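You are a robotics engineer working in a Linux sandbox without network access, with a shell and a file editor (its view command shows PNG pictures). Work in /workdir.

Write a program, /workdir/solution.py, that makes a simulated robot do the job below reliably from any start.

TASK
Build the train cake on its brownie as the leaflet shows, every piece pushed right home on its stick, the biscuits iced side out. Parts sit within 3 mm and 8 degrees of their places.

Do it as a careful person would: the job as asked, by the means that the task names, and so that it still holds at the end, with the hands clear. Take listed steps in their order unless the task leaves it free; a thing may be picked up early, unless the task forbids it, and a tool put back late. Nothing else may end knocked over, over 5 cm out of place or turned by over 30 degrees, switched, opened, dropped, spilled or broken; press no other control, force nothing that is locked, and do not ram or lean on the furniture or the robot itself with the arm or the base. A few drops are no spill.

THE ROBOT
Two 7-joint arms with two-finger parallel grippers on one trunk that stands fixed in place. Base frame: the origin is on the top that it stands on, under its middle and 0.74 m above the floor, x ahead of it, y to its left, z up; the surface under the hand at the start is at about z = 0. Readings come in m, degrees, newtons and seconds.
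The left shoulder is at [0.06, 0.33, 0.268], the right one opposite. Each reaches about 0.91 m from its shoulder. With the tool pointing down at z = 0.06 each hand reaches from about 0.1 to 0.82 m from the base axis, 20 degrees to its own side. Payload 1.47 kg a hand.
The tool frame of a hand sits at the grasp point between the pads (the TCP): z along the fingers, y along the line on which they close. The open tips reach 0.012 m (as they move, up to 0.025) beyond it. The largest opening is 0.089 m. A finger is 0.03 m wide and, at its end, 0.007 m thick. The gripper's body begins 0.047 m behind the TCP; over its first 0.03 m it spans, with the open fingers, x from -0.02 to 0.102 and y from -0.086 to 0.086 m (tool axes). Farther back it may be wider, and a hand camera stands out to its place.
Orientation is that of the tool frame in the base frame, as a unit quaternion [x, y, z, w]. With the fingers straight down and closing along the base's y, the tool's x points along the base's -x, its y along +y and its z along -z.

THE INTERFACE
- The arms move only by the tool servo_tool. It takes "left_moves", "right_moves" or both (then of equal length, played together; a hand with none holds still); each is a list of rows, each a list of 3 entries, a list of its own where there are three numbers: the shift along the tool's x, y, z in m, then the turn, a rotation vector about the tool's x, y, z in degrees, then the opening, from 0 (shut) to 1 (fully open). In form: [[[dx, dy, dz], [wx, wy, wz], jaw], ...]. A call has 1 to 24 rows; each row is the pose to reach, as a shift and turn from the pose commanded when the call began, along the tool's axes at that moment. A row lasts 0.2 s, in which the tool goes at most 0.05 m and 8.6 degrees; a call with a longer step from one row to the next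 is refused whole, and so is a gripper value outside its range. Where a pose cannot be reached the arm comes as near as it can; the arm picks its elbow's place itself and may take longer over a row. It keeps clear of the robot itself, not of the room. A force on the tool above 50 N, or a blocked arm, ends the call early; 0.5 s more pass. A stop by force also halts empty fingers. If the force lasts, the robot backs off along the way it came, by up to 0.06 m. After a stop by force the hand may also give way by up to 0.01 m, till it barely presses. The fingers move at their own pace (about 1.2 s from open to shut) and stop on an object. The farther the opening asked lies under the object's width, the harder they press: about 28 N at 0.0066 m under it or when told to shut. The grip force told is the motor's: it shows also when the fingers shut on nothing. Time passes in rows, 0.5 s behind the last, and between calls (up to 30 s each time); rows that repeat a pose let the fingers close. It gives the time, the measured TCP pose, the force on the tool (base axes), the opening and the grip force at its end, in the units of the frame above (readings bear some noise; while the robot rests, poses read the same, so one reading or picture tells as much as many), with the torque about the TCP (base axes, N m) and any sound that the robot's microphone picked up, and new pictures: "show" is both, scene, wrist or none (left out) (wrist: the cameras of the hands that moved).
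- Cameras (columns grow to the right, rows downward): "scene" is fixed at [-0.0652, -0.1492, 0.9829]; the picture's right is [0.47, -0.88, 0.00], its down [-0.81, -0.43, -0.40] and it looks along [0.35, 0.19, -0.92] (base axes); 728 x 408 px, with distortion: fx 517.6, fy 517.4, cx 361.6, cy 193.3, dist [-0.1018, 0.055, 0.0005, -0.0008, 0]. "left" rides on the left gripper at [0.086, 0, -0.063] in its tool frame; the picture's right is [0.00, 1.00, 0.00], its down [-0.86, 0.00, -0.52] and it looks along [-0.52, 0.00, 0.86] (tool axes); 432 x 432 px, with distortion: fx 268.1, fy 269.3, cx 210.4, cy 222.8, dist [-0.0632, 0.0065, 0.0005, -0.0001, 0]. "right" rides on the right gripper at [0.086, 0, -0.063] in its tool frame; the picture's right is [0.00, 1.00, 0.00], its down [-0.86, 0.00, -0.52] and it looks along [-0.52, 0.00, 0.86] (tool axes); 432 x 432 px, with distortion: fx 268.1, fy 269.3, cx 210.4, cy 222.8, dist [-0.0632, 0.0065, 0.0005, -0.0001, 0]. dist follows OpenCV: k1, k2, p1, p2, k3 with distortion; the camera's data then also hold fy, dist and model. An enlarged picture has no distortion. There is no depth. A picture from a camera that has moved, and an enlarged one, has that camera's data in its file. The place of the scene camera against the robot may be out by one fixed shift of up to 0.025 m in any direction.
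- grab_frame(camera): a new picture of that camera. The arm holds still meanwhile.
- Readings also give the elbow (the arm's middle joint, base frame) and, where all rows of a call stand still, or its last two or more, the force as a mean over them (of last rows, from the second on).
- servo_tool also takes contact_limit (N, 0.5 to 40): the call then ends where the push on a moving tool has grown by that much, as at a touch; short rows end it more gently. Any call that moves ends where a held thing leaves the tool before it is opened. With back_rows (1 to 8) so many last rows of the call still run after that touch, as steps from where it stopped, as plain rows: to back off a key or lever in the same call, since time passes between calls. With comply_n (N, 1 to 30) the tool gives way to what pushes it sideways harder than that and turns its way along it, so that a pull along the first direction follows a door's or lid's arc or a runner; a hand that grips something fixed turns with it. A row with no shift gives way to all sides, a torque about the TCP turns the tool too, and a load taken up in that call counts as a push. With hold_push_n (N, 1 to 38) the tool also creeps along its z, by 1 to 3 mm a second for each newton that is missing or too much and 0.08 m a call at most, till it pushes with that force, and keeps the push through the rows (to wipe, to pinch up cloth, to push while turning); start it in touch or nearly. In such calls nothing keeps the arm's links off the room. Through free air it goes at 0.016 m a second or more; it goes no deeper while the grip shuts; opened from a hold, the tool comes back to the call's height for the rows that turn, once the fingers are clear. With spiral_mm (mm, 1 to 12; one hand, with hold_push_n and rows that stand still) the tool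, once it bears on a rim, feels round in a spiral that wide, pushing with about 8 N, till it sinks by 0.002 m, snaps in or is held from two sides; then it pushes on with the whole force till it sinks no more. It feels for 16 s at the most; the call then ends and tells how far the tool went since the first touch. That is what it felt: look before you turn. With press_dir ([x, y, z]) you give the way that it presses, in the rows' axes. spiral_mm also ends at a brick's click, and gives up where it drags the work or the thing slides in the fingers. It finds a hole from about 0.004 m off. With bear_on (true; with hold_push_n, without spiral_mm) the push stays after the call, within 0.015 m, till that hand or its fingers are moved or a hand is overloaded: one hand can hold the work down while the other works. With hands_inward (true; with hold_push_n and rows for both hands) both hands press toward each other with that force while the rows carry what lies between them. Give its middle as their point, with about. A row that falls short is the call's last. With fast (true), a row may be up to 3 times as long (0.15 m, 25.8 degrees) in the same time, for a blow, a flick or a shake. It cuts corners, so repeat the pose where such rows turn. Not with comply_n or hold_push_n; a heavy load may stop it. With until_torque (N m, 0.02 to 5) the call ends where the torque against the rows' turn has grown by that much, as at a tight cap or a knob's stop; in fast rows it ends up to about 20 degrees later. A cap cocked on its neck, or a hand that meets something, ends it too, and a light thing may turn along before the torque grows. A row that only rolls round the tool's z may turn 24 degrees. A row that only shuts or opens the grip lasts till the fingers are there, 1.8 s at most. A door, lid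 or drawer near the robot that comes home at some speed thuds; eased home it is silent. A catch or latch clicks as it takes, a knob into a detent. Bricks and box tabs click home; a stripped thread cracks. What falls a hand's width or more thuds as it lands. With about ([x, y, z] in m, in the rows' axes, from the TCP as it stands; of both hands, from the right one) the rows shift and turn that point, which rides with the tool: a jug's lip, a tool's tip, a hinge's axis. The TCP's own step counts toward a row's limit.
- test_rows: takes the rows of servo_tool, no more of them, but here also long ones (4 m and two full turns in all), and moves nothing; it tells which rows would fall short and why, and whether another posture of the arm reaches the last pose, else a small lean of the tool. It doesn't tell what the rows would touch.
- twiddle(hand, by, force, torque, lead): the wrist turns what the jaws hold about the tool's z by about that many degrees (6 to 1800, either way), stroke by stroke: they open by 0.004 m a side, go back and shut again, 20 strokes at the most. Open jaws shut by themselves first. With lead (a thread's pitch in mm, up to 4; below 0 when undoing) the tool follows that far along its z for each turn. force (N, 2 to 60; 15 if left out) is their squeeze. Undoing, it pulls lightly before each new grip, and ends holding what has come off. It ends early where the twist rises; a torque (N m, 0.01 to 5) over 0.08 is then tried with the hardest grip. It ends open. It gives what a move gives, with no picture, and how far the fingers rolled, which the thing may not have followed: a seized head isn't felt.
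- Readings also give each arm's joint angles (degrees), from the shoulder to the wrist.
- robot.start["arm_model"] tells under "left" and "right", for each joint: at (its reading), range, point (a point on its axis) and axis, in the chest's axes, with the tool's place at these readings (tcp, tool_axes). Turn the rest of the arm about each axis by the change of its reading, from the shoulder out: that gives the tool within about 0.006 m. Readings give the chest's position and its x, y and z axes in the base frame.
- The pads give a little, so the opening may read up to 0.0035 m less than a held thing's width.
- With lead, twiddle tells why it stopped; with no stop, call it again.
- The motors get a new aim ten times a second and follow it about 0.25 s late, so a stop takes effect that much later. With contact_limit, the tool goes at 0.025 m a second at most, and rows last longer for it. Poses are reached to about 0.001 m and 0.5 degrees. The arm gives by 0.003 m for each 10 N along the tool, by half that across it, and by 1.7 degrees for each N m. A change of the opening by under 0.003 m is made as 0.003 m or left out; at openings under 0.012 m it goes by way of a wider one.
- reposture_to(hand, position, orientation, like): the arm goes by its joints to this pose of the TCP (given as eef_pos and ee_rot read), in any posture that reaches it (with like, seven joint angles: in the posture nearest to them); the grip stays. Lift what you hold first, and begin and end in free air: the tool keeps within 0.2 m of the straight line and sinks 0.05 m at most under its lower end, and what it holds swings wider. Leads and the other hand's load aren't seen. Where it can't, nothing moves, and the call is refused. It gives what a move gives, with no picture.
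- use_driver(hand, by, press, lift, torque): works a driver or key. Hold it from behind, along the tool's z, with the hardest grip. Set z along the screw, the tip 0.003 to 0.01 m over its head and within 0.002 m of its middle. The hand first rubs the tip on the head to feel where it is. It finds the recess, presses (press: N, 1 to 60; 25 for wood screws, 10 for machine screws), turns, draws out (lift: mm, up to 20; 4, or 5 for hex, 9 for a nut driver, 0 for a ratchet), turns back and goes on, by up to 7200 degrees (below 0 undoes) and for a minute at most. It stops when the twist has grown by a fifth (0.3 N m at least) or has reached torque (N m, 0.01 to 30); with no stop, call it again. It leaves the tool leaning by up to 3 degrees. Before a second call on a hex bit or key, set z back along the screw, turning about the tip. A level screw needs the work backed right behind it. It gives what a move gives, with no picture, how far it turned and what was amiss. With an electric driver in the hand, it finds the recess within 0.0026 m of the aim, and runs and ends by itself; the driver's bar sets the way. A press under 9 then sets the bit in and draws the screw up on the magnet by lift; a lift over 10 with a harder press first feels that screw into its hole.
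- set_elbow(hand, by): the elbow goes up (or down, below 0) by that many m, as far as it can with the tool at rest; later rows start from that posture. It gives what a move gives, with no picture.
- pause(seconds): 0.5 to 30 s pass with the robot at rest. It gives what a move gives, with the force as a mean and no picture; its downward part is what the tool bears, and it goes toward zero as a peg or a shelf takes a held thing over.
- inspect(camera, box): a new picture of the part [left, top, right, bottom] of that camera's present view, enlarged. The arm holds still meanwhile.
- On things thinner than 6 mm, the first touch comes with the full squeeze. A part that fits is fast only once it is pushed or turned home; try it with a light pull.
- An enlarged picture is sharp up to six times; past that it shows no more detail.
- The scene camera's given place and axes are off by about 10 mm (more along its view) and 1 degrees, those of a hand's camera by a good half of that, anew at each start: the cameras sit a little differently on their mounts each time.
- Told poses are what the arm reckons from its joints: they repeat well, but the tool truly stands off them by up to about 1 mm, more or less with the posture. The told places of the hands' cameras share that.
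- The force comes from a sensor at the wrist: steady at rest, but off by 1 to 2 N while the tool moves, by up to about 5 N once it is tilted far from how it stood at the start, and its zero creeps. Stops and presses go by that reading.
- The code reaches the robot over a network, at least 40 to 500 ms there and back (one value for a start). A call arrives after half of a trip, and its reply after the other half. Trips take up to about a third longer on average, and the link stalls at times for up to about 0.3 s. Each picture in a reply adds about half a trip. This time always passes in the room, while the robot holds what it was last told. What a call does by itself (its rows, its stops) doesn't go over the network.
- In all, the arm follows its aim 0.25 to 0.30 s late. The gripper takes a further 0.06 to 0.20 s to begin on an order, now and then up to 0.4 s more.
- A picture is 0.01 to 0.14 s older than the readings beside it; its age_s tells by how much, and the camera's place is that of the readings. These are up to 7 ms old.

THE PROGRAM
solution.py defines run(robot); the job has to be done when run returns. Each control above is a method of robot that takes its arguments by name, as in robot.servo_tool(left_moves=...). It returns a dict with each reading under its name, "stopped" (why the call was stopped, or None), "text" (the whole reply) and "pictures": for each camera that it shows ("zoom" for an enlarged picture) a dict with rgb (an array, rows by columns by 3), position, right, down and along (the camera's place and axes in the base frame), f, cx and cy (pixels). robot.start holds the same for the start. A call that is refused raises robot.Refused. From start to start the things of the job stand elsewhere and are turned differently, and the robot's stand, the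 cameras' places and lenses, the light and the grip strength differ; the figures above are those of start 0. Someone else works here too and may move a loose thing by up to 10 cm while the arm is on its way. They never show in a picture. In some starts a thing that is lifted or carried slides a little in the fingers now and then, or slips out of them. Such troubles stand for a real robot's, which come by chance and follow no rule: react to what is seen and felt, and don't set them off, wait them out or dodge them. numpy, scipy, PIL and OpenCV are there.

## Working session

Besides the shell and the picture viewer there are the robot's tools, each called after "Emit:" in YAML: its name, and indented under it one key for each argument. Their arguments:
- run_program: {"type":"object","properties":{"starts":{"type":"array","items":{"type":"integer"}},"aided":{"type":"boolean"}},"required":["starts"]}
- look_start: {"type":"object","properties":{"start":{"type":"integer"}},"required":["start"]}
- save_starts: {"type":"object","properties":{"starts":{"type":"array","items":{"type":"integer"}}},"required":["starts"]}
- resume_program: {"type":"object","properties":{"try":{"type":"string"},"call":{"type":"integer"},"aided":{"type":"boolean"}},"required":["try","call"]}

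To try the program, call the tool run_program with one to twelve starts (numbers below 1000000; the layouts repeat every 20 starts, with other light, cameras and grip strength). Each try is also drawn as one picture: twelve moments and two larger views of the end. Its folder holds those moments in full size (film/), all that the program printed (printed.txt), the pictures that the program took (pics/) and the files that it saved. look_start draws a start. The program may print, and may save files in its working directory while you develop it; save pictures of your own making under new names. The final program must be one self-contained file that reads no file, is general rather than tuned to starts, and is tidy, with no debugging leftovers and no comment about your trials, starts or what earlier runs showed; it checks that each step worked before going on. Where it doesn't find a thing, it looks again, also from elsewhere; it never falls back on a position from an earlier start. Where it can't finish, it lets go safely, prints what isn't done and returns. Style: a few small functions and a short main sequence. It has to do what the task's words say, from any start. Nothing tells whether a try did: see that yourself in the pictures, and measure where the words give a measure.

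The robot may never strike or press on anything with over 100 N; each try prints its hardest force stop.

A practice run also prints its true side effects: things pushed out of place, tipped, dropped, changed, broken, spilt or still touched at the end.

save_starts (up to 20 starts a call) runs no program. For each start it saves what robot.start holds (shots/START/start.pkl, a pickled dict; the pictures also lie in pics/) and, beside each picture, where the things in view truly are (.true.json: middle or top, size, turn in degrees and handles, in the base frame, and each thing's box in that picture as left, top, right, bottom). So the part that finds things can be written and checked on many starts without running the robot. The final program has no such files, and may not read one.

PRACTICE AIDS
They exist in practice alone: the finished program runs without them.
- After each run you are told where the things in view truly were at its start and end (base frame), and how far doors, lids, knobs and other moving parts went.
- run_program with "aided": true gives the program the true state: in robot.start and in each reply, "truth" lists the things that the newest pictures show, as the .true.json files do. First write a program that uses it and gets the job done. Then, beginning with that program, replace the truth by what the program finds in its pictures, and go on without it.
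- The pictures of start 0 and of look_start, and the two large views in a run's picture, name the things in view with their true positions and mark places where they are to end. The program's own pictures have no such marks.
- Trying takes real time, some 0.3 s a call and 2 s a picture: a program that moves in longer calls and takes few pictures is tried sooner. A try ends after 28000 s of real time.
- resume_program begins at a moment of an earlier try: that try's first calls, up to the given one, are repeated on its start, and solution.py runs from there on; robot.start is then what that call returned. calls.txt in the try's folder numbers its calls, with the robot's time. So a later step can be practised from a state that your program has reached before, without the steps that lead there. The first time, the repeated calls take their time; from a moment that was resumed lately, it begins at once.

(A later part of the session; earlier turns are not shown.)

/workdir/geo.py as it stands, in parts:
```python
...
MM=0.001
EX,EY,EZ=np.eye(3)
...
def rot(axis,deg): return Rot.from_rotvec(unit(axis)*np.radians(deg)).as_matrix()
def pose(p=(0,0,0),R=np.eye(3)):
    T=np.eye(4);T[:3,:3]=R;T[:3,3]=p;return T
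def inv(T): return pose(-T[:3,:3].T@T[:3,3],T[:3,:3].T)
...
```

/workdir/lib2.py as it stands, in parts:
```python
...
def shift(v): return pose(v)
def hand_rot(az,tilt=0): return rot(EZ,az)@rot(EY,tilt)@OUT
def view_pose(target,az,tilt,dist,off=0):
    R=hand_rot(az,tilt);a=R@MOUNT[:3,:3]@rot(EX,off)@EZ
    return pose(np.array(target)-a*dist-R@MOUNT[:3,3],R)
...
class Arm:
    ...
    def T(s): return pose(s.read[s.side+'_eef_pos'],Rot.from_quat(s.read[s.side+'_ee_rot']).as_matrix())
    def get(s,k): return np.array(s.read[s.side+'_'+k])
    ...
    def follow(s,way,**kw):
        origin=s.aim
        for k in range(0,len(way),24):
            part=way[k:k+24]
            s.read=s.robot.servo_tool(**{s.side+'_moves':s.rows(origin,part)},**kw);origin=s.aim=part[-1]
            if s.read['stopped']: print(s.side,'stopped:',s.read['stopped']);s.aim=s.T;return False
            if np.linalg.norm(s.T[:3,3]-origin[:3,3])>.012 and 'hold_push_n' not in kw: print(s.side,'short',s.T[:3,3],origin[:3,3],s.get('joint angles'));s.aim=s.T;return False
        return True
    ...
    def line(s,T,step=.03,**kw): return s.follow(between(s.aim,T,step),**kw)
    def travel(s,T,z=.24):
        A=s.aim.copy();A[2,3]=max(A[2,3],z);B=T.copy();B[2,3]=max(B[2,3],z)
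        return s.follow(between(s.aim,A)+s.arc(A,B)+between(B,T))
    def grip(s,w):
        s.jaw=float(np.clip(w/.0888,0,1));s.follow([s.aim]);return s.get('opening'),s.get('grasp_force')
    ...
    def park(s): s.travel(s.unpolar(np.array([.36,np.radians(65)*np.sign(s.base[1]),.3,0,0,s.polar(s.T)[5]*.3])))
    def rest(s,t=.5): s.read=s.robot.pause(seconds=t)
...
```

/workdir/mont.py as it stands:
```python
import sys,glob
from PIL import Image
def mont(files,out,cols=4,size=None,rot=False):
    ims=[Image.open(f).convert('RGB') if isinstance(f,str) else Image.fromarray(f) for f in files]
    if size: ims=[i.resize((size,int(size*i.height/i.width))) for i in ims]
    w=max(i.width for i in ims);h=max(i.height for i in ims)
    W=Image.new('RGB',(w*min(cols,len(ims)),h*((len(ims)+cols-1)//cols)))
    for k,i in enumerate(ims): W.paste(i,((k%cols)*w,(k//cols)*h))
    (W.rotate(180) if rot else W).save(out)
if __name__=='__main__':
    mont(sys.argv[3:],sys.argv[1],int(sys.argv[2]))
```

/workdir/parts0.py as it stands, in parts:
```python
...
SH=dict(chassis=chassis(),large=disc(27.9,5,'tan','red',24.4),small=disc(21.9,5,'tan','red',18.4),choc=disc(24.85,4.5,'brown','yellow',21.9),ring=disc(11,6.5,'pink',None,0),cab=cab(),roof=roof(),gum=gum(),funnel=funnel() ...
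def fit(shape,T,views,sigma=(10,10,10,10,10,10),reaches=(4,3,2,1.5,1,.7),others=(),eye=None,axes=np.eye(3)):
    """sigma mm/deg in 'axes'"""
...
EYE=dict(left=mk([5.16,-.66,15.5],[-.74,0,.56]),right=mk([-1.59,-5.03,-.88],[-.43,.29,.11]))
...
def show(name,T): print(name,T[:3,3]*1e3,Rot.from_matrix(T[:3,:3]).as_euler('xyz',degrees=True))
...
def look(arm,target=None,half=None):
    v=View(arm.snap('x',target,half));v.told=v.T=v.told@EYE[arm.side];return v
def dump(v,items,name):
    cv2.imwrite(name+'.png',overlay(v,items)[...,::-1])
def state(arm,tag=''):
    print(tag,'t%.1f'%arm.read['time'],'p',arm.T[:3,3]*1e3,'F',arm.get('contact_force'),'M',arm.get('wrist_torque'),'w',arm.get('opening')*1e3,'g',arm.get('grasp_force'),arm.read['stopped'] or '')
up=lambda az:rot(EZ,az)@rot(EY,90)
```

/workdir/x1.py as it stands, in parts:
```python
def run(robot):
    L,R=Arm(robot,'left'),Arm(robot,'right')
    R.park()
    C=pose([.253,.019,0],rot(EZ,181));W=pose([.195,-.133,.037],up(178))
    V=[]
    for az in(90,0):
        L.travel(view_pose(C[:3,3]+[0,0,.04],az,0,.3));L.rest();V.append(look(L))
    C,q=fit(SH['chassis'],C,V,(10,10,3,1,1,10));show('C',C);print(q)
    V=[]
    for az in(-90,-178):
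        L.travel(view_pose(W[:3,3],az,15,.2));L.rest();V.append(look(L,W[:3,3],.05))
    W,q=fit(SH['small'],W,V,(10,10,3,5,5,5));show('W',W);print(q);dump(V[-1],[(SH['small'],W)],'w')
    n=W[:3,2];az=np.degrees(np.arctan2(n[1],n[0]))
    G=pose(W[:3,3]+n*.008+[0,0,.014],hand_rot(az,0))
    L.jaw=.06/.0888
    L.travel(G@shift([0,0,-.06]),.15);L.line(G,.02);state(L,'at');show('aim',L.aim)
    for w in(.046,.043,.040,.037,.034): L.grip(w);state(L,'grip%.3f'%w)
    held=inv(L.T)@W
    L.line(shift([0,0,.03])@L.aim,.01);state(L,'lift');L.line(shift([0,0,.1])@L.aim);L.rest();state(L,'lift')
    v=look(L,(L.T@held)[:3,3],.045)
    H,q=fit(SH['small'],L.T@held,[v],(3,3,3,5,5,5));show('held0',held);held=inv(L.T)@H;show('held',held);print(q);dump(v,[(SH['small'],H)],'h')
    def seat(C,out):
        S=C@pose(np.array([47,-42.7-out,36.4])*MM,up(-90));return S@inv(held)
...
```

```bash
cd /workdir && cat runs/010_start0/printed.txt | cut -c1-330; tail -3 runs/010_start0/calls.txt
```

```text
      left hand would fall short: row 4, 5 (row 4: the arm would meet the robot's body; short by 0.032 m and 35.0 degrees; another posture of the arm reaches the last pose)
left [0.195, -0.133, 0.05] 178 J7 -108 ['NO', 'NO', 'NO'] 1.30
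      every row is in reach
left [0.195, -0.133, 0.05] -2 J7 72 ['ok', 'ok', 'ok'] 0.28
      every row is in reach
left [0.195, -0.133, 0.05] 88 J7 162 ['ok', 'ok', 'ok'] 0.28
      every row is in reach
left [0.195, -0.133, 0.05] -92 J7 -18 ['ok', 'ok', 'ok'] 0.26
      left hand would fall short: row 4, 5 (row 4: the arm would meet the robot's body; short by 0.046 m and 42.0 degrees; another posture of the arm reaches the last pose)
left [0.192, -0.218, 0.055] 178 J7 -106 ['NO', 'NO', 'NO'] 1.27
      every row is in reach
left [0.192, -0.218, 0.055] -2 J7 74 ['NO', 'ok', 'ok'] 0.31
      left hand would fall short: row 5 (row 5: the arm would meet the other arm; short by 0.16 m and 0.0 degrees; another posture of the arm reaches the last pose)
left [0.192, -0.218, 0.055] 88 J7 164 ['NO', 'NO', 'ok'] 0.30
      left hand would fall short: row 5 (row 5: the arm would meet the other arm; short by 0.161 m and 0.0 degrees; another posture of the arm reaches the last pose)
left [0.192, -0.218, 0.055] -92 J7 -16 ['ok', 'NO', 'NO'] 0.89
left [0.189, -0.298, 0.045] 178 J7 -104 ['NO', 'NO', 'NO'] 1.18
left [0.189, -0.298, 0.045] -2 J7 76 ['NO', 'ok', 'ok'] 0.27
left [0.189, -0.298, 0.045] 88 J7 166 ['NO', 'NO', 'NO'] 0.92
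left [0.189, -0.298, 0.045] -92 J7 -14 ['NO', 'NO', 'NO'] 0.84
      right hand would fall short: row 5 (row 5: joint 2, 7 at its end (1 is at the shoulder); short by 0.061 m and 0.0 degrees; another posture of the arm reaches the last pose)
right [0.195, -0.133, 0.05] 178 J7 122 ['ok', 'NO', 'NO'] 1.22
      every row is in reach
right [0.195, -0.133, 0.05] -2 J7 -58 ['ok', 'ok', 'ok'] 0.27
      every row is in reach
right [0.195, -0.133, 0.05] 88 J7 32 ['NO', 'ok', 'ok'] 0.25
      every row is in reach
right [0.195, -0.133, 0.05] -92 J7 -148 ['ok', 'ok', 'NO'] 0.63
      right hand would fall short: row 5 (row 5: the arm would meet the robot's body; short by 0.195 m and 0.0 degrees; another posture of the arm reaches the last pose)
right [0.192, -0.218, 0.055] 178 J7 138 ['NO', 'NO', 'NO'] 1.06
      every row is in reach
right [0.192, -0.218, 0.055] -2 J7 -42 ['NO', 'ok', 'ok'] 0.24
      every row is in reach
right [0.192, -0.218, 0.055] 88 J7 48 ['NO', 'ok', 'ok'] 0.25
      every row is in reach
right [0.192, -0.218, 0.055] -92 J7 -132 ['ok', 'ok', 'NO'] 0.56
right [0.189, -0.298, 0.045] 178 J7 164 ['ok', 'NO', 'NO'] 1.10
right [0.189, -0.298, 0.045] -2 J7 -16 ['NO', 'NO', 'ok'] 0.36
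right [0.189, -0.298, 0.045] 88 J7 74 ['NO', 'NO', 'NO'] 0.54
right [0.189, -0.298, 0.045] -92 J7 -106 ['NO', 'NO', 'NO'] 0.50
74 38.8 s test_rows
75 39.1 s test_rows
76 39.4 s test_rows
```

```bash
cd /workdir
sed -i 's/for az in(-90,-178):/for az in(60,0):/; s/G=pose(W\[:3,3\]+n\*.008+\[0,0,.014\],hand_rot(az,0))/G=pose(W[:3,3]+n*.008+[0,0,.014],hand_rot(az+180,0))/' x1.py && cat geo.py lib2.py parts0.py x1.py > solution.py
```

```text
(no output)
```

Emit:
run_program:
  starts: [0]

```text
start 0: the program ran to its end; ended at 83 s after 48 calls; force stops 0; side effects: none; picture: runs/011_start0/film.png
truly, at the start (base frame, m): brownie chassis middle [0.253, 0.019, 0.069], turned -89.0 degrees; small biscuit wheel middle [0.208, 0.186, 0.037], turned -94.0 degrees; large biscuit wheel middle [0.214, 0.27, 0.043], turned -94.0 degrees; ring sweet middle [0.219, 0.35, 0.035], turned -94.0 degrees; small biscuit wheel middle [0.195, -0.133, 0.037], turned -92.0 degrees; large biscuit wheel middle [0.192, -0.218, 0.043], turned -92.0 degrees; ring sweet middle [0.189, -0.298, 0.035], turned -92.0 degrees; swiss roll boiler middle [0.277, 0.355, 0.033], turned -10.0 degrees; chocolate biscuit middle [0.264, -0.301, 0.04], turned -92.0 degrees; cake cab middle [0.313, -0.115, 0.042], turned 125.0 degrees; chocolate roof middle [0.377, -0.226, 0.019], turned 58.0 degrees; wafer funnel middle [0.26, 0.228, 0.019], turned 11.0 degrees; gumdrop dome middle [0.375, -0.309, 0.028], turned 13.0 degrees; train cake leaflet middle [0.539, -0.007, 0.133], turned -90.0 degrees; second train cake board middle [0.272, -0.221, 0.016], turned -92.0 degrees; first train cake board middle [0.293, 0.265, 0.016], turned -94.0 degrees
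truly, at the end (base frame, m): brownie chassis middle [0.253, 0.013, 0.069], turned -88.0 degrees; small biscuit wheel middle [0.208, 0.186, 0.037], turned -94.0 degrees; large biscuit wheel middle [0.214, 0.27, 0.043], turned -94.0 degrees; ring sweet middle [0.219, 0.35, 0.035], turned -94.0 degrees; small biscuit wheel middle [0.204, 0.054, 0.036], turned -177.0 degrees; large biscuit wheel middle [0.192, -0.218, 0.043], turned -92.0 degrees; ring sweet middle [0.189, -0.298, 0.035], turned -92.0 degrees; swiss roll boiler middle [0.277, 0.355, 0.033], turned -10.0 degrees; chocolate biscuit middle [0.264, -0.301, 0.04], turned -92.0 degrees; cake cab middle [0.313, -0.115, 0.042], turned 125.0 degrees; chocolate roof middle [0.377, -0.226, 0.019], turned 58.0 degrees; wafer funnel middle [0.26, 0.228, 0.019], turned 11.0 degrees; gumdrop dome middle [0.375, -0.309, 0.028], turned 13.0 degrees; first train cake board middle [0.293, 0.265, 0.016], turned -94.0 degrees; second train cake board middle [0.272, -0.221, 0.016], turned -92.0 degrees; train cake leaflet middle [0.539, -0.007, 0.133], turned -90.0 degrees
.4 -132.8   52.1] F [ 0.4  0.1 -0.4] M [ 0.    0.07 -0.01] w 42.4 g 17.8 
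grip0.037 t43.8 p [ 186.4 -132.8   52.1] F [ 0.4  0.3 -0.2] M [-0.02  0.07  0.  ] w 42.4 g 17.7 
grip0.034 t45.4 p [ 186.4 -132.8   52.2] F [ 0.4  0.1 -0.5] M [0.   0.05 0.  ] w 42.4 g 27.0 
lift t47.1 p [ 187.1 -133.5   82.5] F [ 0.4  0.4 -0.6] M [-0.06  0.06 -0.01] w 42.4 g 27.9 
lift t50.2 p [ 186.8 -133.   182.1] F [ 0.4  0.2 -0.8] M [-0.02  0.04 -0.01] w 42.4 g 27.1 
held0 [ 8.21  0.38 13.84] [ 179.95  -89.97 -179.6 ]
held [ 8.52  0.44 14.12] [ -0.31 -89.96   0.26]
0.9408602150537635
C2 [252.07  17.74   1.17] [   0.3     0.07 -179.22]
0.8896882494004796
pre t58.7 p [204.7  88.1  51.6] F [ 0.4  0.3 -0.2] M [-0.05  0.05  0.  ] w 42.4 g 27.4 
pre t60.0 p [204.7  88.1  51.3] F [ 0.2  0.3 -0.2] M [-0.03  0.03 -0.01] w 42.4 g 27.7 
out16 t62.0 p [204.8  84.4  51. ] F [ 0.5  0.1 -0.4] M [ 0.    0.07 -0.01] w 42.4 g 27.2 
   err [ 0.27 -0.17 -0.29] 0.1397744586080623
out14 t63.5 p [204.9  82.4  51. ] F [ 0.6 -0.3 -0.1] M [ 0.04  0.09 -0.01] w 42.4 g 27.3 
   err [ 0.34 -0.17 -0.3 ] 0.1397744586080623
out12 t65.0 p [205.1  80.2  51.1] F [ 0.3 -0.1 -0.3] M [ 0.02  0.05 -0.01] w 42.4 g 27.4 
   err [ 0.51 -0.37 -0.21] 0.1397744586080623
out10 t66.5 p [204.6  78.7  50.9] F [ 0.4  0.4 -0.5] M [-0.06  0.05 -0.01] w 42.4 g 27.8 
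   err [-0.02  0.13 -0.42] 0.1397744586080623
out8 t68.0 p [204.8  76.5  51.7] F [ 0.8  0.9 -1.6] M [-0.05  0.04  0.  ] w 42.4 g 27.1 
   err [ 0.16 -0.07  0.37] 0.1397744586080623
out6 t69.5 p [204.8  74.5  51.7] F [ 0.3  0.3 -0.1] M [-0.04  0.05 -0.01] w 42.4 g 27.4 
   err [ 0.13 -0.07  0.36] 0.1397744586080623
out4 t70.9 p [204.7  72.2  51.5] F [ 0.5 -0.1 -0.8] M [ 0.01  0.08 -0.01] w 42.4 g 27.1 
   err [ 0.   -0.37  0.15] 0.1397744586080623
out2 t72.5 p [204.9  69.9  51.5] F [ 0.6  0.2 -0.7] M [-0.03  0.09 -0.01] w 42.4 g 27.2 
   err [ 0.17 -0.67  0.14] 0.1397744586080623
out0 t74.0 p [204.5  69.5  51.4] F [1.  2.7 0. ] M [0.01 0.04 0.02] w 42.4 g 27.1 
   err [-0.25  0.93  0.03] 0.35479525161242587
out-2 t75.5 p [204.7  67.4  51.6] F [0.4 3.5 1. ] M [-0.05  0.07  0.01] w 42.4 g 27.7 
   err [-0.08  0.83  0.22] 0.35338392216183
out-4 t77.1 p [204.6  65.3  51.2] F [-0.7  4.2  1.1] M [-0.05  0.07  0.  ] w 42.4 g 27.4 
   err [-0.21  0.73 -0.19] 0.35338392216183
out-6 t78.5 p [204.6  63.   51.3] F [-0.8  3.5  1.7] M [-0.01  0.1   0.  ] w 42.4 g 27.3 
   err [-0.23  0.43 -0.1 ] 0.35338392216183
C2 [252.18  17.56   0.81] [   0.02    0.08 -177.6 ]
0.31960461285008235
```

```bash
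cd /workdir && head -24 runs/011_start0/printed.txt | cut -c1-200; python3 mont.py v/a.png 3 runs/011_start0/w.png runs/011_start0/h.png runs/011_start0/c.png; ls runs/011_start0/pics | head -30
```

```text
C [251.7   18.86   0.98] [  -0.17   -0.11 -179.2 ]
0.8187082405345212
W [ 194.6  -133.46   38.36] [ -0.05  89.97 177.65]
0.9156327543424317
at t38.0 p [ 186.3 -133.    52. ] F [ 0.9  0.5 -0.4] M [-0.06  0.14 -0.01] w 60.1 g 0.0 
aim [ 186.6  -133.14   52.36] [180.     0.    -2.29]
grip0.046 t39.9 p [ 186.3 -132.9   52.1] F [ 0.4  0.1 -0.4] M [-0.01  0.06  0.  ] w 46.0 g 0.1 
grip0.043 t41.0 p [ 186.3 -132.9   52. ] F [ 0.5  0.2 -0.6] M [-0.02  0.07 -0.01] w 42.8 g 0.0 
grip0.040 t42.7 p [ 186.4 -132.8   52.1] F [ 0.4  0.1 -0.4] M [ 0.    0.07 -0.01] w 42.4 g 17.8 
grip0.037 t43.8 p [ 186.4 -132.8   52.1] F [ 0.4  0.3 -0.2] M [-0.02  0.07  0.  ] w 42.4 g 17.7 
grip0.034 t45.4 p [ 186.4 -132.8   52.2] F [ 0.4  0.1 -0.5] M [0.   0.05 0.  ] w 42.4 g 27.0 
lift t47.1 p [ 187.1 -133.5   82.5] F [ 0.4  0.4 -0.6] M [-0.06  0.06 -0.01] w 42.4 g 27.9 
lift t50.2 p [ 186.8 -133.   182.1] F [ 0.4  0.2 -0.8] M [-0.02  0.04 -0.01] w 42.4 g 27.1 
held0 [ 8.21  0.38 13.84] [ 179.95  -89.97 -179.6 ]
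held [ 8.52  0.44 14.12] [ -0.31 -89.96   0.26]
0.9408602150537635
C2 [252.07  17.74   1.17] [   0.3     0.07 -179.22]
0.8896882494004796
pre t58.7 p [204.7  88.1  51.6] F [ 0.4  0.3 -0.2] M [-0.05  0.05  0.  ] w 42.4 g 27.4 
pre t60.0 p [204.7  88.1  51.3] F [ 0.2  0.3 -0.2] M [-0.03  0.03 -0.01] w 42.4 g 27.7 
out16 t62.0 p [204.8  84.4  51. ] F [ 0.5  0.1 -0.4] M [ 0.    0.07 -0.01] w 42.4 g 27.2 
   err [ 0.27 -0.17 -0.29] 0.1397744586080623
out14 t63.5 p [204.9  82.4  51. ] F [ 0.6 -0.3 -0.1] M [ 0.04  0.09 -0.01] w 42.4 g 27.3 
   err [ 0.34 -0.17 -0.3 ] 0.1397744586080623
000_left.json
000_left.png
000_right.json
000_right.png
000_scene.json
000_scene.png
008_left.json
008_left.png
013_left.json
013_left.png
017_zoom.json
017_zoom.png
021_zoom.json
021_zoom.png
034_zoom.json
034_zoom.png
039_left.json
039_left.png
042_left.json
042_left.png
058_left.json
058_left.png
062_left.json
062_left.png
```

View /workdir/v/a.png

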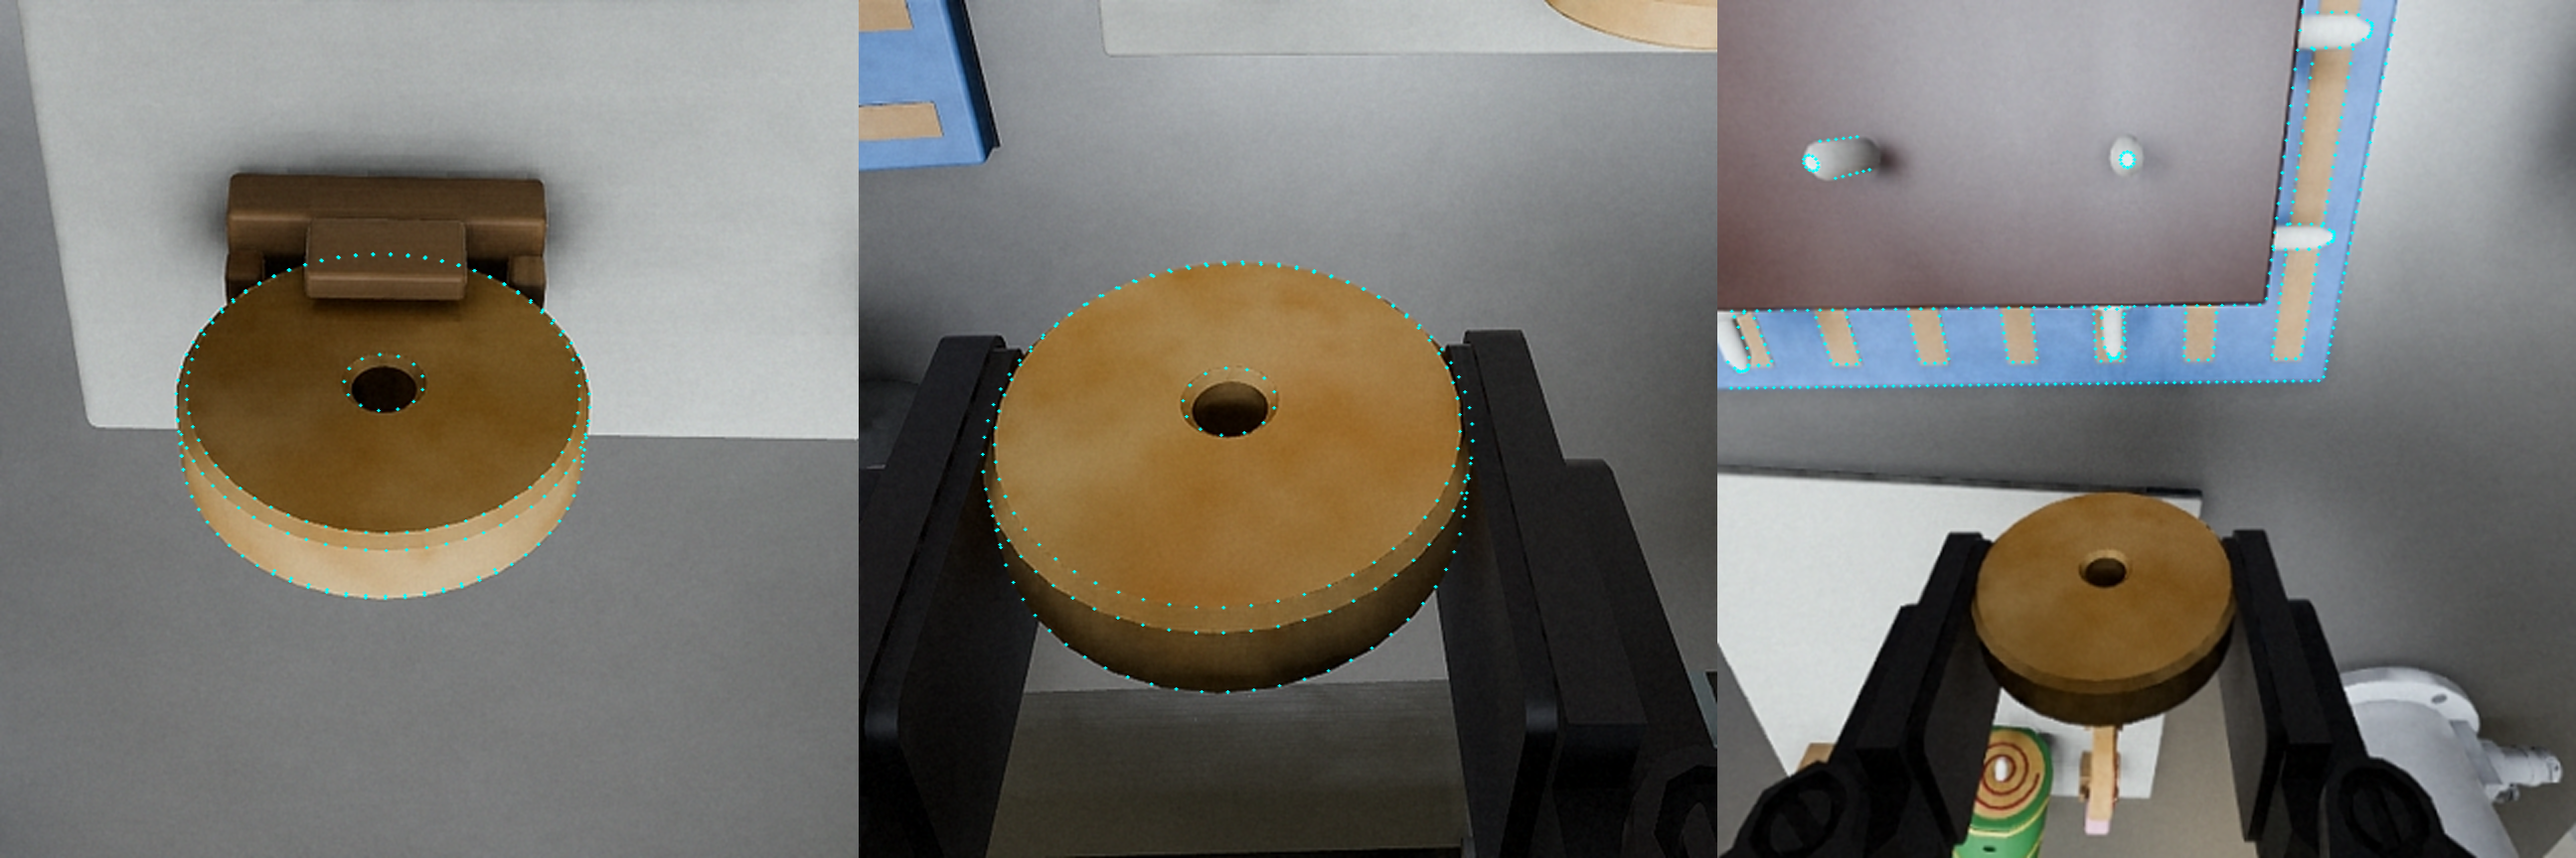

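```bash
cd /workdir && python3 mont.py v/b.png 3 runs/011_start0/pics/042_left.png runs/011_start0/pics/058_left.png runs/011_start0/pics/062_left.png
```

```text
(no output)
```

View /workdir/v/b.png

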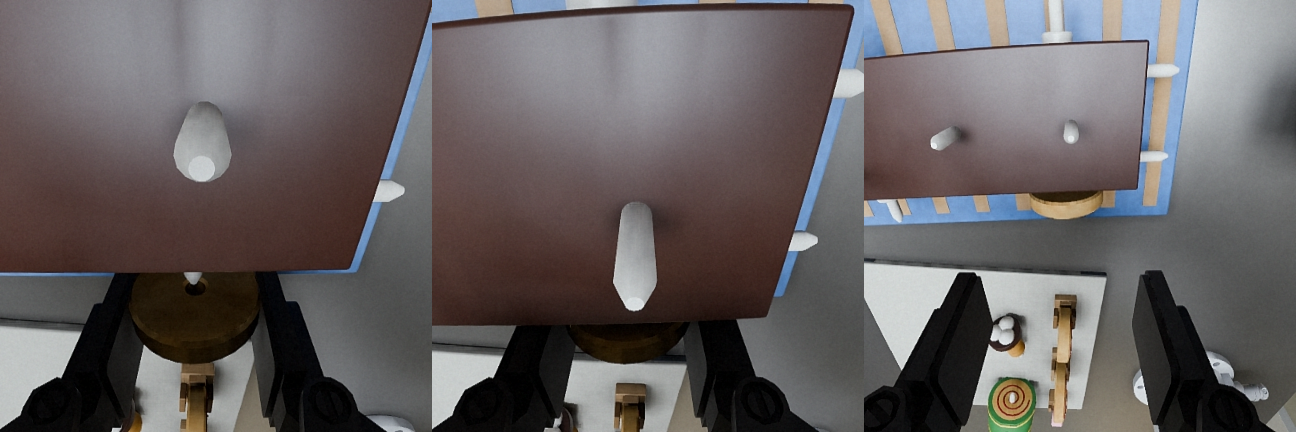

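```bash
cd /workdir && cat > x3.py <<'EOF'
def azof(v): return np.degrees(np.arctan2(v[1],v[0]))
def sound(arm):
    for l in arm.read['text'].split('\n'):
        if 'sound' in l.lower() or 'click' in l or 'heard' in l: print('   SOUND',l)
def take(arm,kind,W,grasp,width,azs,open_=.018):
    V=[]
    for az in azs:
        arm.travel(view_pose(W[:3,3],az,0,.2));arm.rest();V.append(look(arm,W[:3,3],.065))
    W,q=fit(SH[kind],W,V,(10,10,3,5,5,5),reaches=(6,4,3,2,1.5,1,.7));show(kind,W);print(q)
    G=grasp(W);arm.jaw=min(1,(width+open_)/.0888)
    arm.travel(G@shift([0,0,-.06]),.2);arm.line(G,.02);state(arm,'at')
    for w in(width+.003,width,width-.003,width-.008): arm.grip(w);state(arm,'grip%.3f'%w)
    held=inv(arm.T)@W
    arm.line(shift([0,0,.03])@arm.aim,.01);arm.line(shift([0,0,.12])@arm.aim);arm.rest();state(arm,'lift')
    v=look(arm,(arm.T@held)[:3,3],.06)
    H,q=fit(SH[kind],arm.T@held,[v],(2,2,2,2,2,2));show('held0',held);held=inv(arm.T)@H;show('held',held);print(q);dump(v,[(SH[kind],H)],'h_'+kind)
    return held
def put(arm,kind,held,C,seat,axis,travel,width,over=4,pull=False,step=2,base='chassis'):
    at=lambda C,out:C@shift(np.array(axis)*out*MM)@seat@inv(held)
    arm.travel(shift([0,0,.06])@at(C,travel+5),.24);arm.rest()
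    v=look(arm);C,q=fit(SH[base],C,[v],(2,2,1,.2,.2,2),others=[(SH[kind],arm.T@held)]);show('C2',C);print(q)
    arm.line(at(C,travel+5),.02);arm.rest();state(arm,'pre')
    outs=list(range(travel,8,-step))+list(range(8,-over-1,-1))
    for out in outs+([0,1,2,3,4,5,6,4,2,0,-1] if pull else []):
        arm.follow([at(C,out)]*3);print('out',out,'F',arm.get('contact_force'),'M',arm.get('wrist_torque'),'err',(arm.T-arm.aim)[:3,3]*1e3,arm.read['stopped'] or '');sound(arm)
        if np.linalg.norm(arm.get('contact_force'))>12 and not pull: break
    arm.grip(width+.012);arm.line(arm.aim@shift([0,0,-.08]));v=look(arm);dump(v,[(SH[kind],C@seat)],'p_'+kind)
    return C
def run(robot):
    L,R=Arm(robot,'left'),Arm(robot,'right')
    R.park()
    C=pose([.252,.018,0.001],rot(EZ,181))
    def discgrasp(off,up_,tilt=0): return lambda W:pose(W[:3,3]+W[:3,2]*off+[0,0,up_],hand_rot(azof(W[:3,2])+180,tilt))
    held=take(L,'small',pose([.195,-.133,.037],up(178)),discgrasp(.008,.014),.0425,(60,0))
    C=put(L,'small',held,C,pose(np.array([47,-42.7,36.4])*MM,up(-90)),-EY,16,.0425,2,True)
    held=take(L,'boiler',pose([.2775,.363,.0325],rot(EZ,-100)),lambda W:pose(W[:3,3]+[0,0,.006],hand_rot(azof(W[:3,0]),0)),.053,(-20,-100))
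    C=put(L,'boiler',held,C,pose(np.array([25,0,78.4])*MM,rot(EZ,0)),EZ,24,.053,6)
EOF
sed -i 's/hand_rot(azof(W\[:3,0\]),0)),.053,(-20,-100)/hand_rot(azof(W[:3,0])+180,0)),.053,(0,80)/' x3.py
cat geo.py lib2.py parts0.py x3.py > solution.py
```

```text
(no output)
```

Emit:
run_program:
  starts: [0]

```text
start 0: the program ran to its end; ended at 166 s after 100 calls; force stops 0; side effects: none; picture: runs/012_start0/film.png
truly, at the start (base frame, m): brownie chassis middle [0.253, 0.019, 0.069], turned -89.0 degrees; small biscuit wheel middle [0.208, 0.186, 0.037], turned -94.0 degrees; large biscuit wheel middle [0.214, 0.27, 0.043], turned -94.0 degrees; ring sweet middle [0.219, 0.35, 0.035], turned -94.0 degrees; small biscuit wheel middle [0.195, -0.133, 0.037], turned -92.0 degrees; large biscuit wheel middle [0.192, -0.218, 0.043], turned -92.0 degrees; ring sweet middle [0.189, -0.298, 0.035], turned -92.0 degrees; swiss roll boiler middle [0.277, 0.355, 0.033], turned -10.0 degrees; chocolate biscuit middle [0.264, -0.301, 0.04], turned -92.0 degrees; cake cab middle [0.313, -0.115, 0.042], turned 125.0 degrees; chocolate roof middle [0.377, -0.226, 0.019], turned 58.0 degrees; wafer funnel middle [0.26, 0.228, 0.019], turned 11.0 degrees; gumdrop dome middle [0.375, -0.309, 0.028], turned 13.0 degrees; train cake leaflet middle [0.539, -0.007, 0.133], turned -90.0 degrees; second train cake board middle [0.272, -0.221, 0.016], turned -92.0 degrees; first train cake board middle [0.293, 0.265, 0.016], turned -94.0 degrees
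truly, at the end (base frame, m): brownie chassis middle [0.252, 0.018, 0.069], turned -89.0 degrees; small biscuit wheel middle [0.208, 0.186, 0.037], turned -94.0 degrees; large biscuit wheel middle [0.214, 0.27, 0.043], turned -94.0 degrees; ring sweet middle [0.219, 0.35, 0.035], turned -94.0 degrees; small biscuit wheel middle [0.205, 0.061, 0.036], turned -179.0 degrees; large biscuit wheel middle [0.192, -0.218, 0.043], turned -92.0 degrees; ring sweet middle [0.189, -0.298, 0.035], turned -92.0 degrees; swiss roll boiler middle [0.219, 0.018, 0.081], turned -89.0 degrees; chocolate biscuit middle [0.264, -0.301, 0.04], turned -92.0 degrees; cake cab middle [0.313, -0.115, 0.042], turned 125.0 degrees; chocolate roof middle [0.377, -0.226, 0.019], turned 58.0 degrees; gumdrop dome middle [0.375, -0.309, 0.028], turned 13.0 degrees; second train cake board middle [0.272, -0.221, 0.016], turned -92.0 degrees; first train cake board middle [0.293, 0.265, 0.016], turned -94.0 degrees; train cake leaflet middle [0.539, -0.007, 0.133], turned -90.0 degrees
held thing left the tool; the commanded pose is now the measured one
grip0.045 t114.0 p [276.3 362.   38.9] F [ 1.2  0.1 -0.2] M [ 0.    0.12 -0.01] w 50.4 g 8.4 stopped in row 1 (left hand): the held thing left the tool; the commanded pose is now the measured one
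lift t118.6 p [275.9 362.4 188.7] F [ 0.6 -0.2 -1.9] M [ 0.03  0.09 -0.01] w 46.0 g 3.4 
held0 [0.72 0.71 5.89] [ 179.06    0.38 -179.99]
held [-0.07  2.47  6.21] [179.05   0.89 179.5 ]
0.5249266862170088
C2 [252.04  16.33   0.72] [  -0.     -0.15 -178.64]
0.8955223880597015
pre t128.4 p [226.4  18.6 114.9] F [ 0.3  0.2 -1.2] M [-0.03  0.04 -0.02] w 46.0 g 3.0 
out 24 F [ 0.1  0.4 -1.2] M [-0.06  0.02 -0.02] err [-0.87 -0.21  0.64] 
out 22 F [ 0.4 -0.9 -0.3] M [-0.1   0.01  0.02] err [-0.46 -0.31  0.74] 
out 20 F [0.2 0.  0.7] M [-0.08  0.02  0.06] err [-0.66 -0.11  0.84] 
out 18 F [ 1.1 -0.4  2.1] M [-0.08  0.05  0.08] err [-0.45 -0.41  1.34] 
out 16 F [ 0.1 -1.2  0.4] M [-0.15  0.11  0.03] err [-1.05 -0.61  1.24] 
out 14 F [ 0.9 -2.6 -0.2] M [-0.1   0.09  0.07] err [-0.24 -0.91  1.34] 
out 12 F [ 0.4 -2.4  0.6] M [-0.13  0.1   0.02] err [-0.64 -0.81  1.54] 
out 10 F [ 0.9 -3.   0.4] M [-0.1   0.08  0.  ] err [-0.43 -0.71  1.54] 
out 8 F [ 1.  -3.1  0.3] M [-0.08  0.04  0.02] err [-0.23 -0.51  0.94] 
left stopped: stopped in row 3 (left hand): the held thing left the tool; the commanded pose is now the measured one
out 7 F [ 0.7 -1.2 -0.7] M [-0.05  0.1   0.02] err [0. 0. 0.] stopped in row 3 (left hand): the held thing left the tool; the commanded pose is now the measured one
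out 6 F [ 1.1 -2.5 -1.3] M [-0.1   0.11  0.02] err [-0.02 -0.61 -0.56] 
out 5 F [ 0.5 -0.4 -0.6] M [-0.08  0.06  0.01] err [ 0.08 -0.31 -0.86] 
out 4 F [ 0.4  0.2 -0.4] M [-0.07  0.05  0.02] err [ 0.09 -0.31 -0.16] 
out 3 F [-0.3  0.1 -0.2] M [-0.04 -0.01  0.  ] err [-0.21 -0.21 -0.06] 
out 2 F [-0.3 -0.3 -0.5] M [-0.01  0.01  0.01] err [-0.31 -0.31 -0.56] 
out 1 F [-0.4  0.5  1.7] M [0.01 0.03 0.02] err [-0.31 -0.31 -0.06] 
out 0 F [0.1 0.1 0.4] M [ 0.01  0.04 -0.01] err [-0.3  -0.41  0.44] 
out -1 F [-1.7 -0.5  2.9] M [-0.03  0.01  0.  ] err [ 0.1  -0.21  0.54] 
out -2 F [-0.5 -0.7  1.2] M [-0.06  0.01 -0.02] err [ 0.4  -0.21  0.14] 
out -3 F [ 0.  -0.8  0.4] M [-0.04  0.02  0.  ] err [ 0.4  -0.31  0.34] 
out -4 F [-0.2  0.3  1.6] M [ 0.    0.01 -0.02] err [ 0.31 -0.41  0.74] 
out -5 F [-0.7  0.3  1.9] M [ 0.   -0.01  0.  ] err [ 0.11 -0.41  0.44] 
out -6 F [ 0.3  0.1 -0.2] M [ 0.02  0.03 -0.01] err [ 0.21 -0.41  0.34]
```

```bash
cd /workdir && cat runs/012_start0/printed.txt | cut -c1-150 | head -75
```

```text
small [ 194.39 -133.45   38.29] [  0.1   89.81 177.91]
0.9088541666666666
at t27.0 p [ 186.5 -133.9   52.2] F [ 0.4  0.3 -0.3] M [-0.05  0.07  0.  ] w 60.8 g 0.1 
grip0.046 t28.9 p [ 186.3 -133.7   52. ] F [ 0.4  0.2 -0.3] M [-0.03  0.06  0.  ] w 46.0 g 0.0 
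grip0.043 t30.5 p [ 186.3 -133.6   52. ] F [0.5 1.  0. ] M [-0.05  0.07  0.  ] w 43.2 g 0.1 
grip0.040 t32.2 p [ 186.4 -133.2   52.3] F [ 0.5  0.4 -0.2] M [-0.03  0.09  0.  ] w 42.4 g 15.7 
grip0.035 t33.8 p [ 186.4 -133.2   52.3] F [ 0.6  0.4 -0.1] M [-0.05  0.09  0.  ] w 42.4 g 26.9 
lift t38.6 p [ 186.9 -133.5  201.9] F [ 0.3  0.  -0.5] M [0.   0.04 0.  ] w 42.4 g 26.9 
held0 [ 7.94 -0.04 14.04] [ 165.38  -89.57 -165.14]
held [ 8.39  0.29 14.01] [ 90.93 -89.89 -91.06]
0.9032258064516129
C2 [252.39  17.93   0.84] [   0.21    0.05 -179.22]
0.927027027027027
pre t48.5 p [204.5  88.9  50.7] F [ 0.5  0.2 -0.1] M [-0.02  0.07  0.  ] w 42.4 g 27.3 
out 16 F [ 0.3  0.4 -0.2] M [-0.06  0.05 -0.01] err [-0.17 -0.06 -0.26] 
out 14 F [ 0.5  0.2 -0.3] M [-0.03  0.08 -0.01] err [-0.1  -0.56 -0.17] 
out 12 F [ 0.4  0.  -0.5] M [-0.01  0.05 -0.01] err [-0.12 -0.66 -0.38] 
out 10 F [1.7 0.4 0.1] M [-0.01  0.08  0.01] err [-0.25 -0.06 -0.29] 
out 8 F [ 0.6 -0.2 -0.3] M [ 0.01  0.06 -0.01] err [-0.08 -0.36 -0.19] 
out 7 F [ 0.2  0.3 -0.5] M [-0.04  0.03 -0.01] err [ 0.31 -0.06 -0.2 ] 
out 6 F [ 0.3  0.4 -0.1] M [-0.09  0.03 -0.01] err [-0.   -0.76 -0.4 ] 
out 5 F [ 0.2  0.5 -0.2] M [-0.07  0.02 -0.01] err [ 0.38 -0.56 -0.31] 
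out 4 F [ 0.8  0.1 -0.2] M [-0.04  0.1  -0.01] err [ 0.07 -1.06 -0.31] 
out 3 F [ 0.9  0.1 -0.1] M [-0.04  0.1  -0.01] err [ 0.05 -0.06 -0.31] 
out 2 F [ 0.7  0.4 -0.2] M [-0.04  0.09 -0.01] err [ 0.34  0.14 -0.32] 
out 1 F [0.9 2.7 0.9] M [-0.01  0.05  0.01] err [-0.27  0.64 -0.32] 
out 0 F [0.2 3.4 1.3] M [0.02 0.03 0.01] err [-0.29  0.14 -0.22] 
out -1 F [0.3 3.2 1.3] M [0.03 0.03 0.01] err [-0.3   1.14 -0.33] 
out -2 F [0.6 4.1 1.9] M [0.   0.05 0.02] err [-0.41  0.94 -0.33] 
out 0 F [ 0.5  0.8 -0.1] M [-0.03  0.05  0.  ] err [-0.39 -0.96 -0.42] 
out 1 F [ 0.  -0.3  0. ] M [-0.02  0.05 -0.01] err [ 0.03 -0.46 -0.22] 
out 2 F [ 0.7  0.3 -0.3] M [-0.04  0.1  -0.01] err [-0.46 -0.76 -0.32] 
out 3 F [0.3 0.1 0.1] M [-0.04  0.07 -0.01] err [-0.15 -0.56 -0.21] 
out 4 F [0.3 0.  0. ] M [ 0.    0.05 -0.01] err [-0.43 -0.66 -0.21] 
out 5 F [ 0.6  0.  -0.1] M [-0.02  0.08 -0.01] err [ 0.08 -0.26 -0.31] 
out 6 F [ 1.   0.2 -0.3] M [-0.03  0.1  -0.01] err [-0.7  -0.36 -0.2 ] 
out 4 F [-0.5  0.3 -0.4] M [ 0.    0.06 -0.02] err [ 0.27 -0.16 -0.21] 
out 2 F [0.1 0.1 0. ] M [-0.01  0.05 -0.01] err [ 0.24 -0.56 -0.22] 
out 0 F [0.2 0.1 0. ] M [-0.01  0.03 -0.01] err [-0.29 -0.06 -0.02] 
out -1 F [-0.2  0.5  0.3] M [ 0.01 -0.01 -0.01] err [ 0.2   0.24 -0.23] 
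boiler [277.11 362.62  33.01] [ -1.04  -0.15 -99.67]
0.9725651577503429
at t107.3 p [276.  362.1  39.2] F [0.8 0.3 0. ] M [-0.01  0.06 -0.02] w 71.2 g 0.0 
grip0.056 t108.8 p [276.6 362.5  38.8] F [0.5 0.  0.3] M [-0.01  0.07 -0.01] w 56.4 g 0.1 
grip0.053 t110.5 p [276.3 362.   39.1] F [1.2 0.  0.1] M [ 0.03  0.05 -0.01] w 53.6 g 0.2 
grip0.050 t111.8 p [276.6 362.   39.6] F [ 0.2 -0.3  1.5] M [ 0.03  0.05 -0.01] w 49.099999999999994 g 2.2 
left stopped: stopped in row 1 (left hand): the held thing left the tool; the commanded pose is now the measured one
grip0.045 t114.0 p [276.3 362.   38.9] F [ 1.2  0.1 -0.2] M [ 0.    0.12 -0.01] w 50.4 g 8.4 stopped in row 1 (left hand): the held thing left the too
lift t118.6 p [275.9 362.4 188.7] F [ 0.6 -0.2 -1.9] M [ 0.03  0.09 -0.01] w 46.0 g 3.4 
held0 [0.72 0.71 5.89] [ 179.06    0.38 -179.99]
held [-0.07  2.47  6.21] [179.05   0.89 179.5 ]
0.5249266862170088
C2 [252.04  16.33   0.72] [  -0.     -0.15 -178.64]
0.8955223880597015
pre t128.4 p [226.4  18.6 114.9] F [ 0.3  0.2 -1.2] M [-0.03  0.04 -0.02] w 46.0 g 3.0 
out 24 F [ 0.1  0.4 -1.2] M [-0.06  0.02 -0.02] err [-0.87 -0.21  0.64] 
out 22 F [ 0.4 -0.9 -0.3] M [-0.1   0.01  0.02] err [-0.46 -0.31  0.74] 
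out 20 F [0.2 0.  0.7] M [-0.08  0.02  0.06] err [-0.66 -0.11  0.84] 
out 18 F [ 1.1 -0.4  2.1] M [-0.08  0.05  0.08] err [-0.45 -0.41  1.34] 
out 16 F [ 0.1 -1.2  0.4] M [-0.15  0.11  0.03] err [-1.05 -0.61  1.24] 
out 14 F [ 0.9 -2.6 -0.2] M [-0.1   0.09  0.07] err [-0.24 -0.91  1.34] 
out 12 F [ 0.4 -2.4  0.6] M [-0.13  0.1   0.02] err [-0.64 -0.81  1.54] 
out 10 F [ 0.9 -3.   0.4] M [-0.1   0.08  0.  ] err [-0.43 -0.71  1.54] 
out 8 F [ 1.  -3.1  0.3] M [-0.08  0.04  0.02] err [-0.23 -0.51  0.94] 
left stopped: stopped in row 3 (left hand): the held thing left the tool; the commanded pose is now the measured one
out 7 F [ 0.7 -1.2 -0.7] M [-0.05  0.1   0.02] err [0. 0. 0.] stopped in row 3 (left hand): the held thing left the tool; the commanded pose is now th
out 6 F [ 1.1 -2.5 -1.3] M [-0.1   0.11  0.02] err [-0.02 -0.61 -0.56] 
out 5 F [ 0.5 -0.4 -0.6] M [-0.08  0.06  0.01] err [ 0.08 -0.31 -0.86] 
out 4 F [ 0.4  0.2 -0.4] M [-0.07  0.05  0.02] err [ 0.09 -0.31 -0.16] 
out 3 F [-0.3  0.1 -0.2] M [-0.04 -0.01  0.  ] err [-0.21 -0.21 -0.06] 
out 2 F [-0.3 -0.3 -0.5] M [-0.01  0.01  0.01] err [-0.31 -0.31 -0.56] 
out 1 F [-0.4  0.5  1.7] M [0.01 0.03 0.02] err [-0.31 -0.31 -0.06] 
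out 0 F [0.1 0.1 0.4] M [ 0.01  0.04 -0.01] err [-0.3  -0.41  0.44] 
out -1 F [-1.7 -0.5  2.9] M [-0.03  0.01  0.  ] err [ 0.1  -0.21  0.54] 
out -2 F [-0.5 -0.7  1.2] M [-0.06  0.01 -0.02] err [ 0.4  -0.21  0.14] 
```

```bash
cd /workdir && python3 mont.py v/a.png 2 runs/012_start0/h_boiler.png runs/012_start0/p_boiler.png; cat runs/012_start0/calls.txt | sed -n 58,72p
```

```text
58 103.1 s pause
59 103.5 s inspect
60 105.8 s servo_tool
61 107.3 s servo_tool
62 108.8 s servo_tool
63 110.5 s servo_tool
64 111.8 s servo_tool
65 114.0 s servo_tool
66 115.4 s servo_tool
67 117.2 s servo_tool
68 118.6 s pause
69 119.0 s inspect
70 123.3 s servo_tool
71 124.7 s pause
72 125.1 s grab_frame
```

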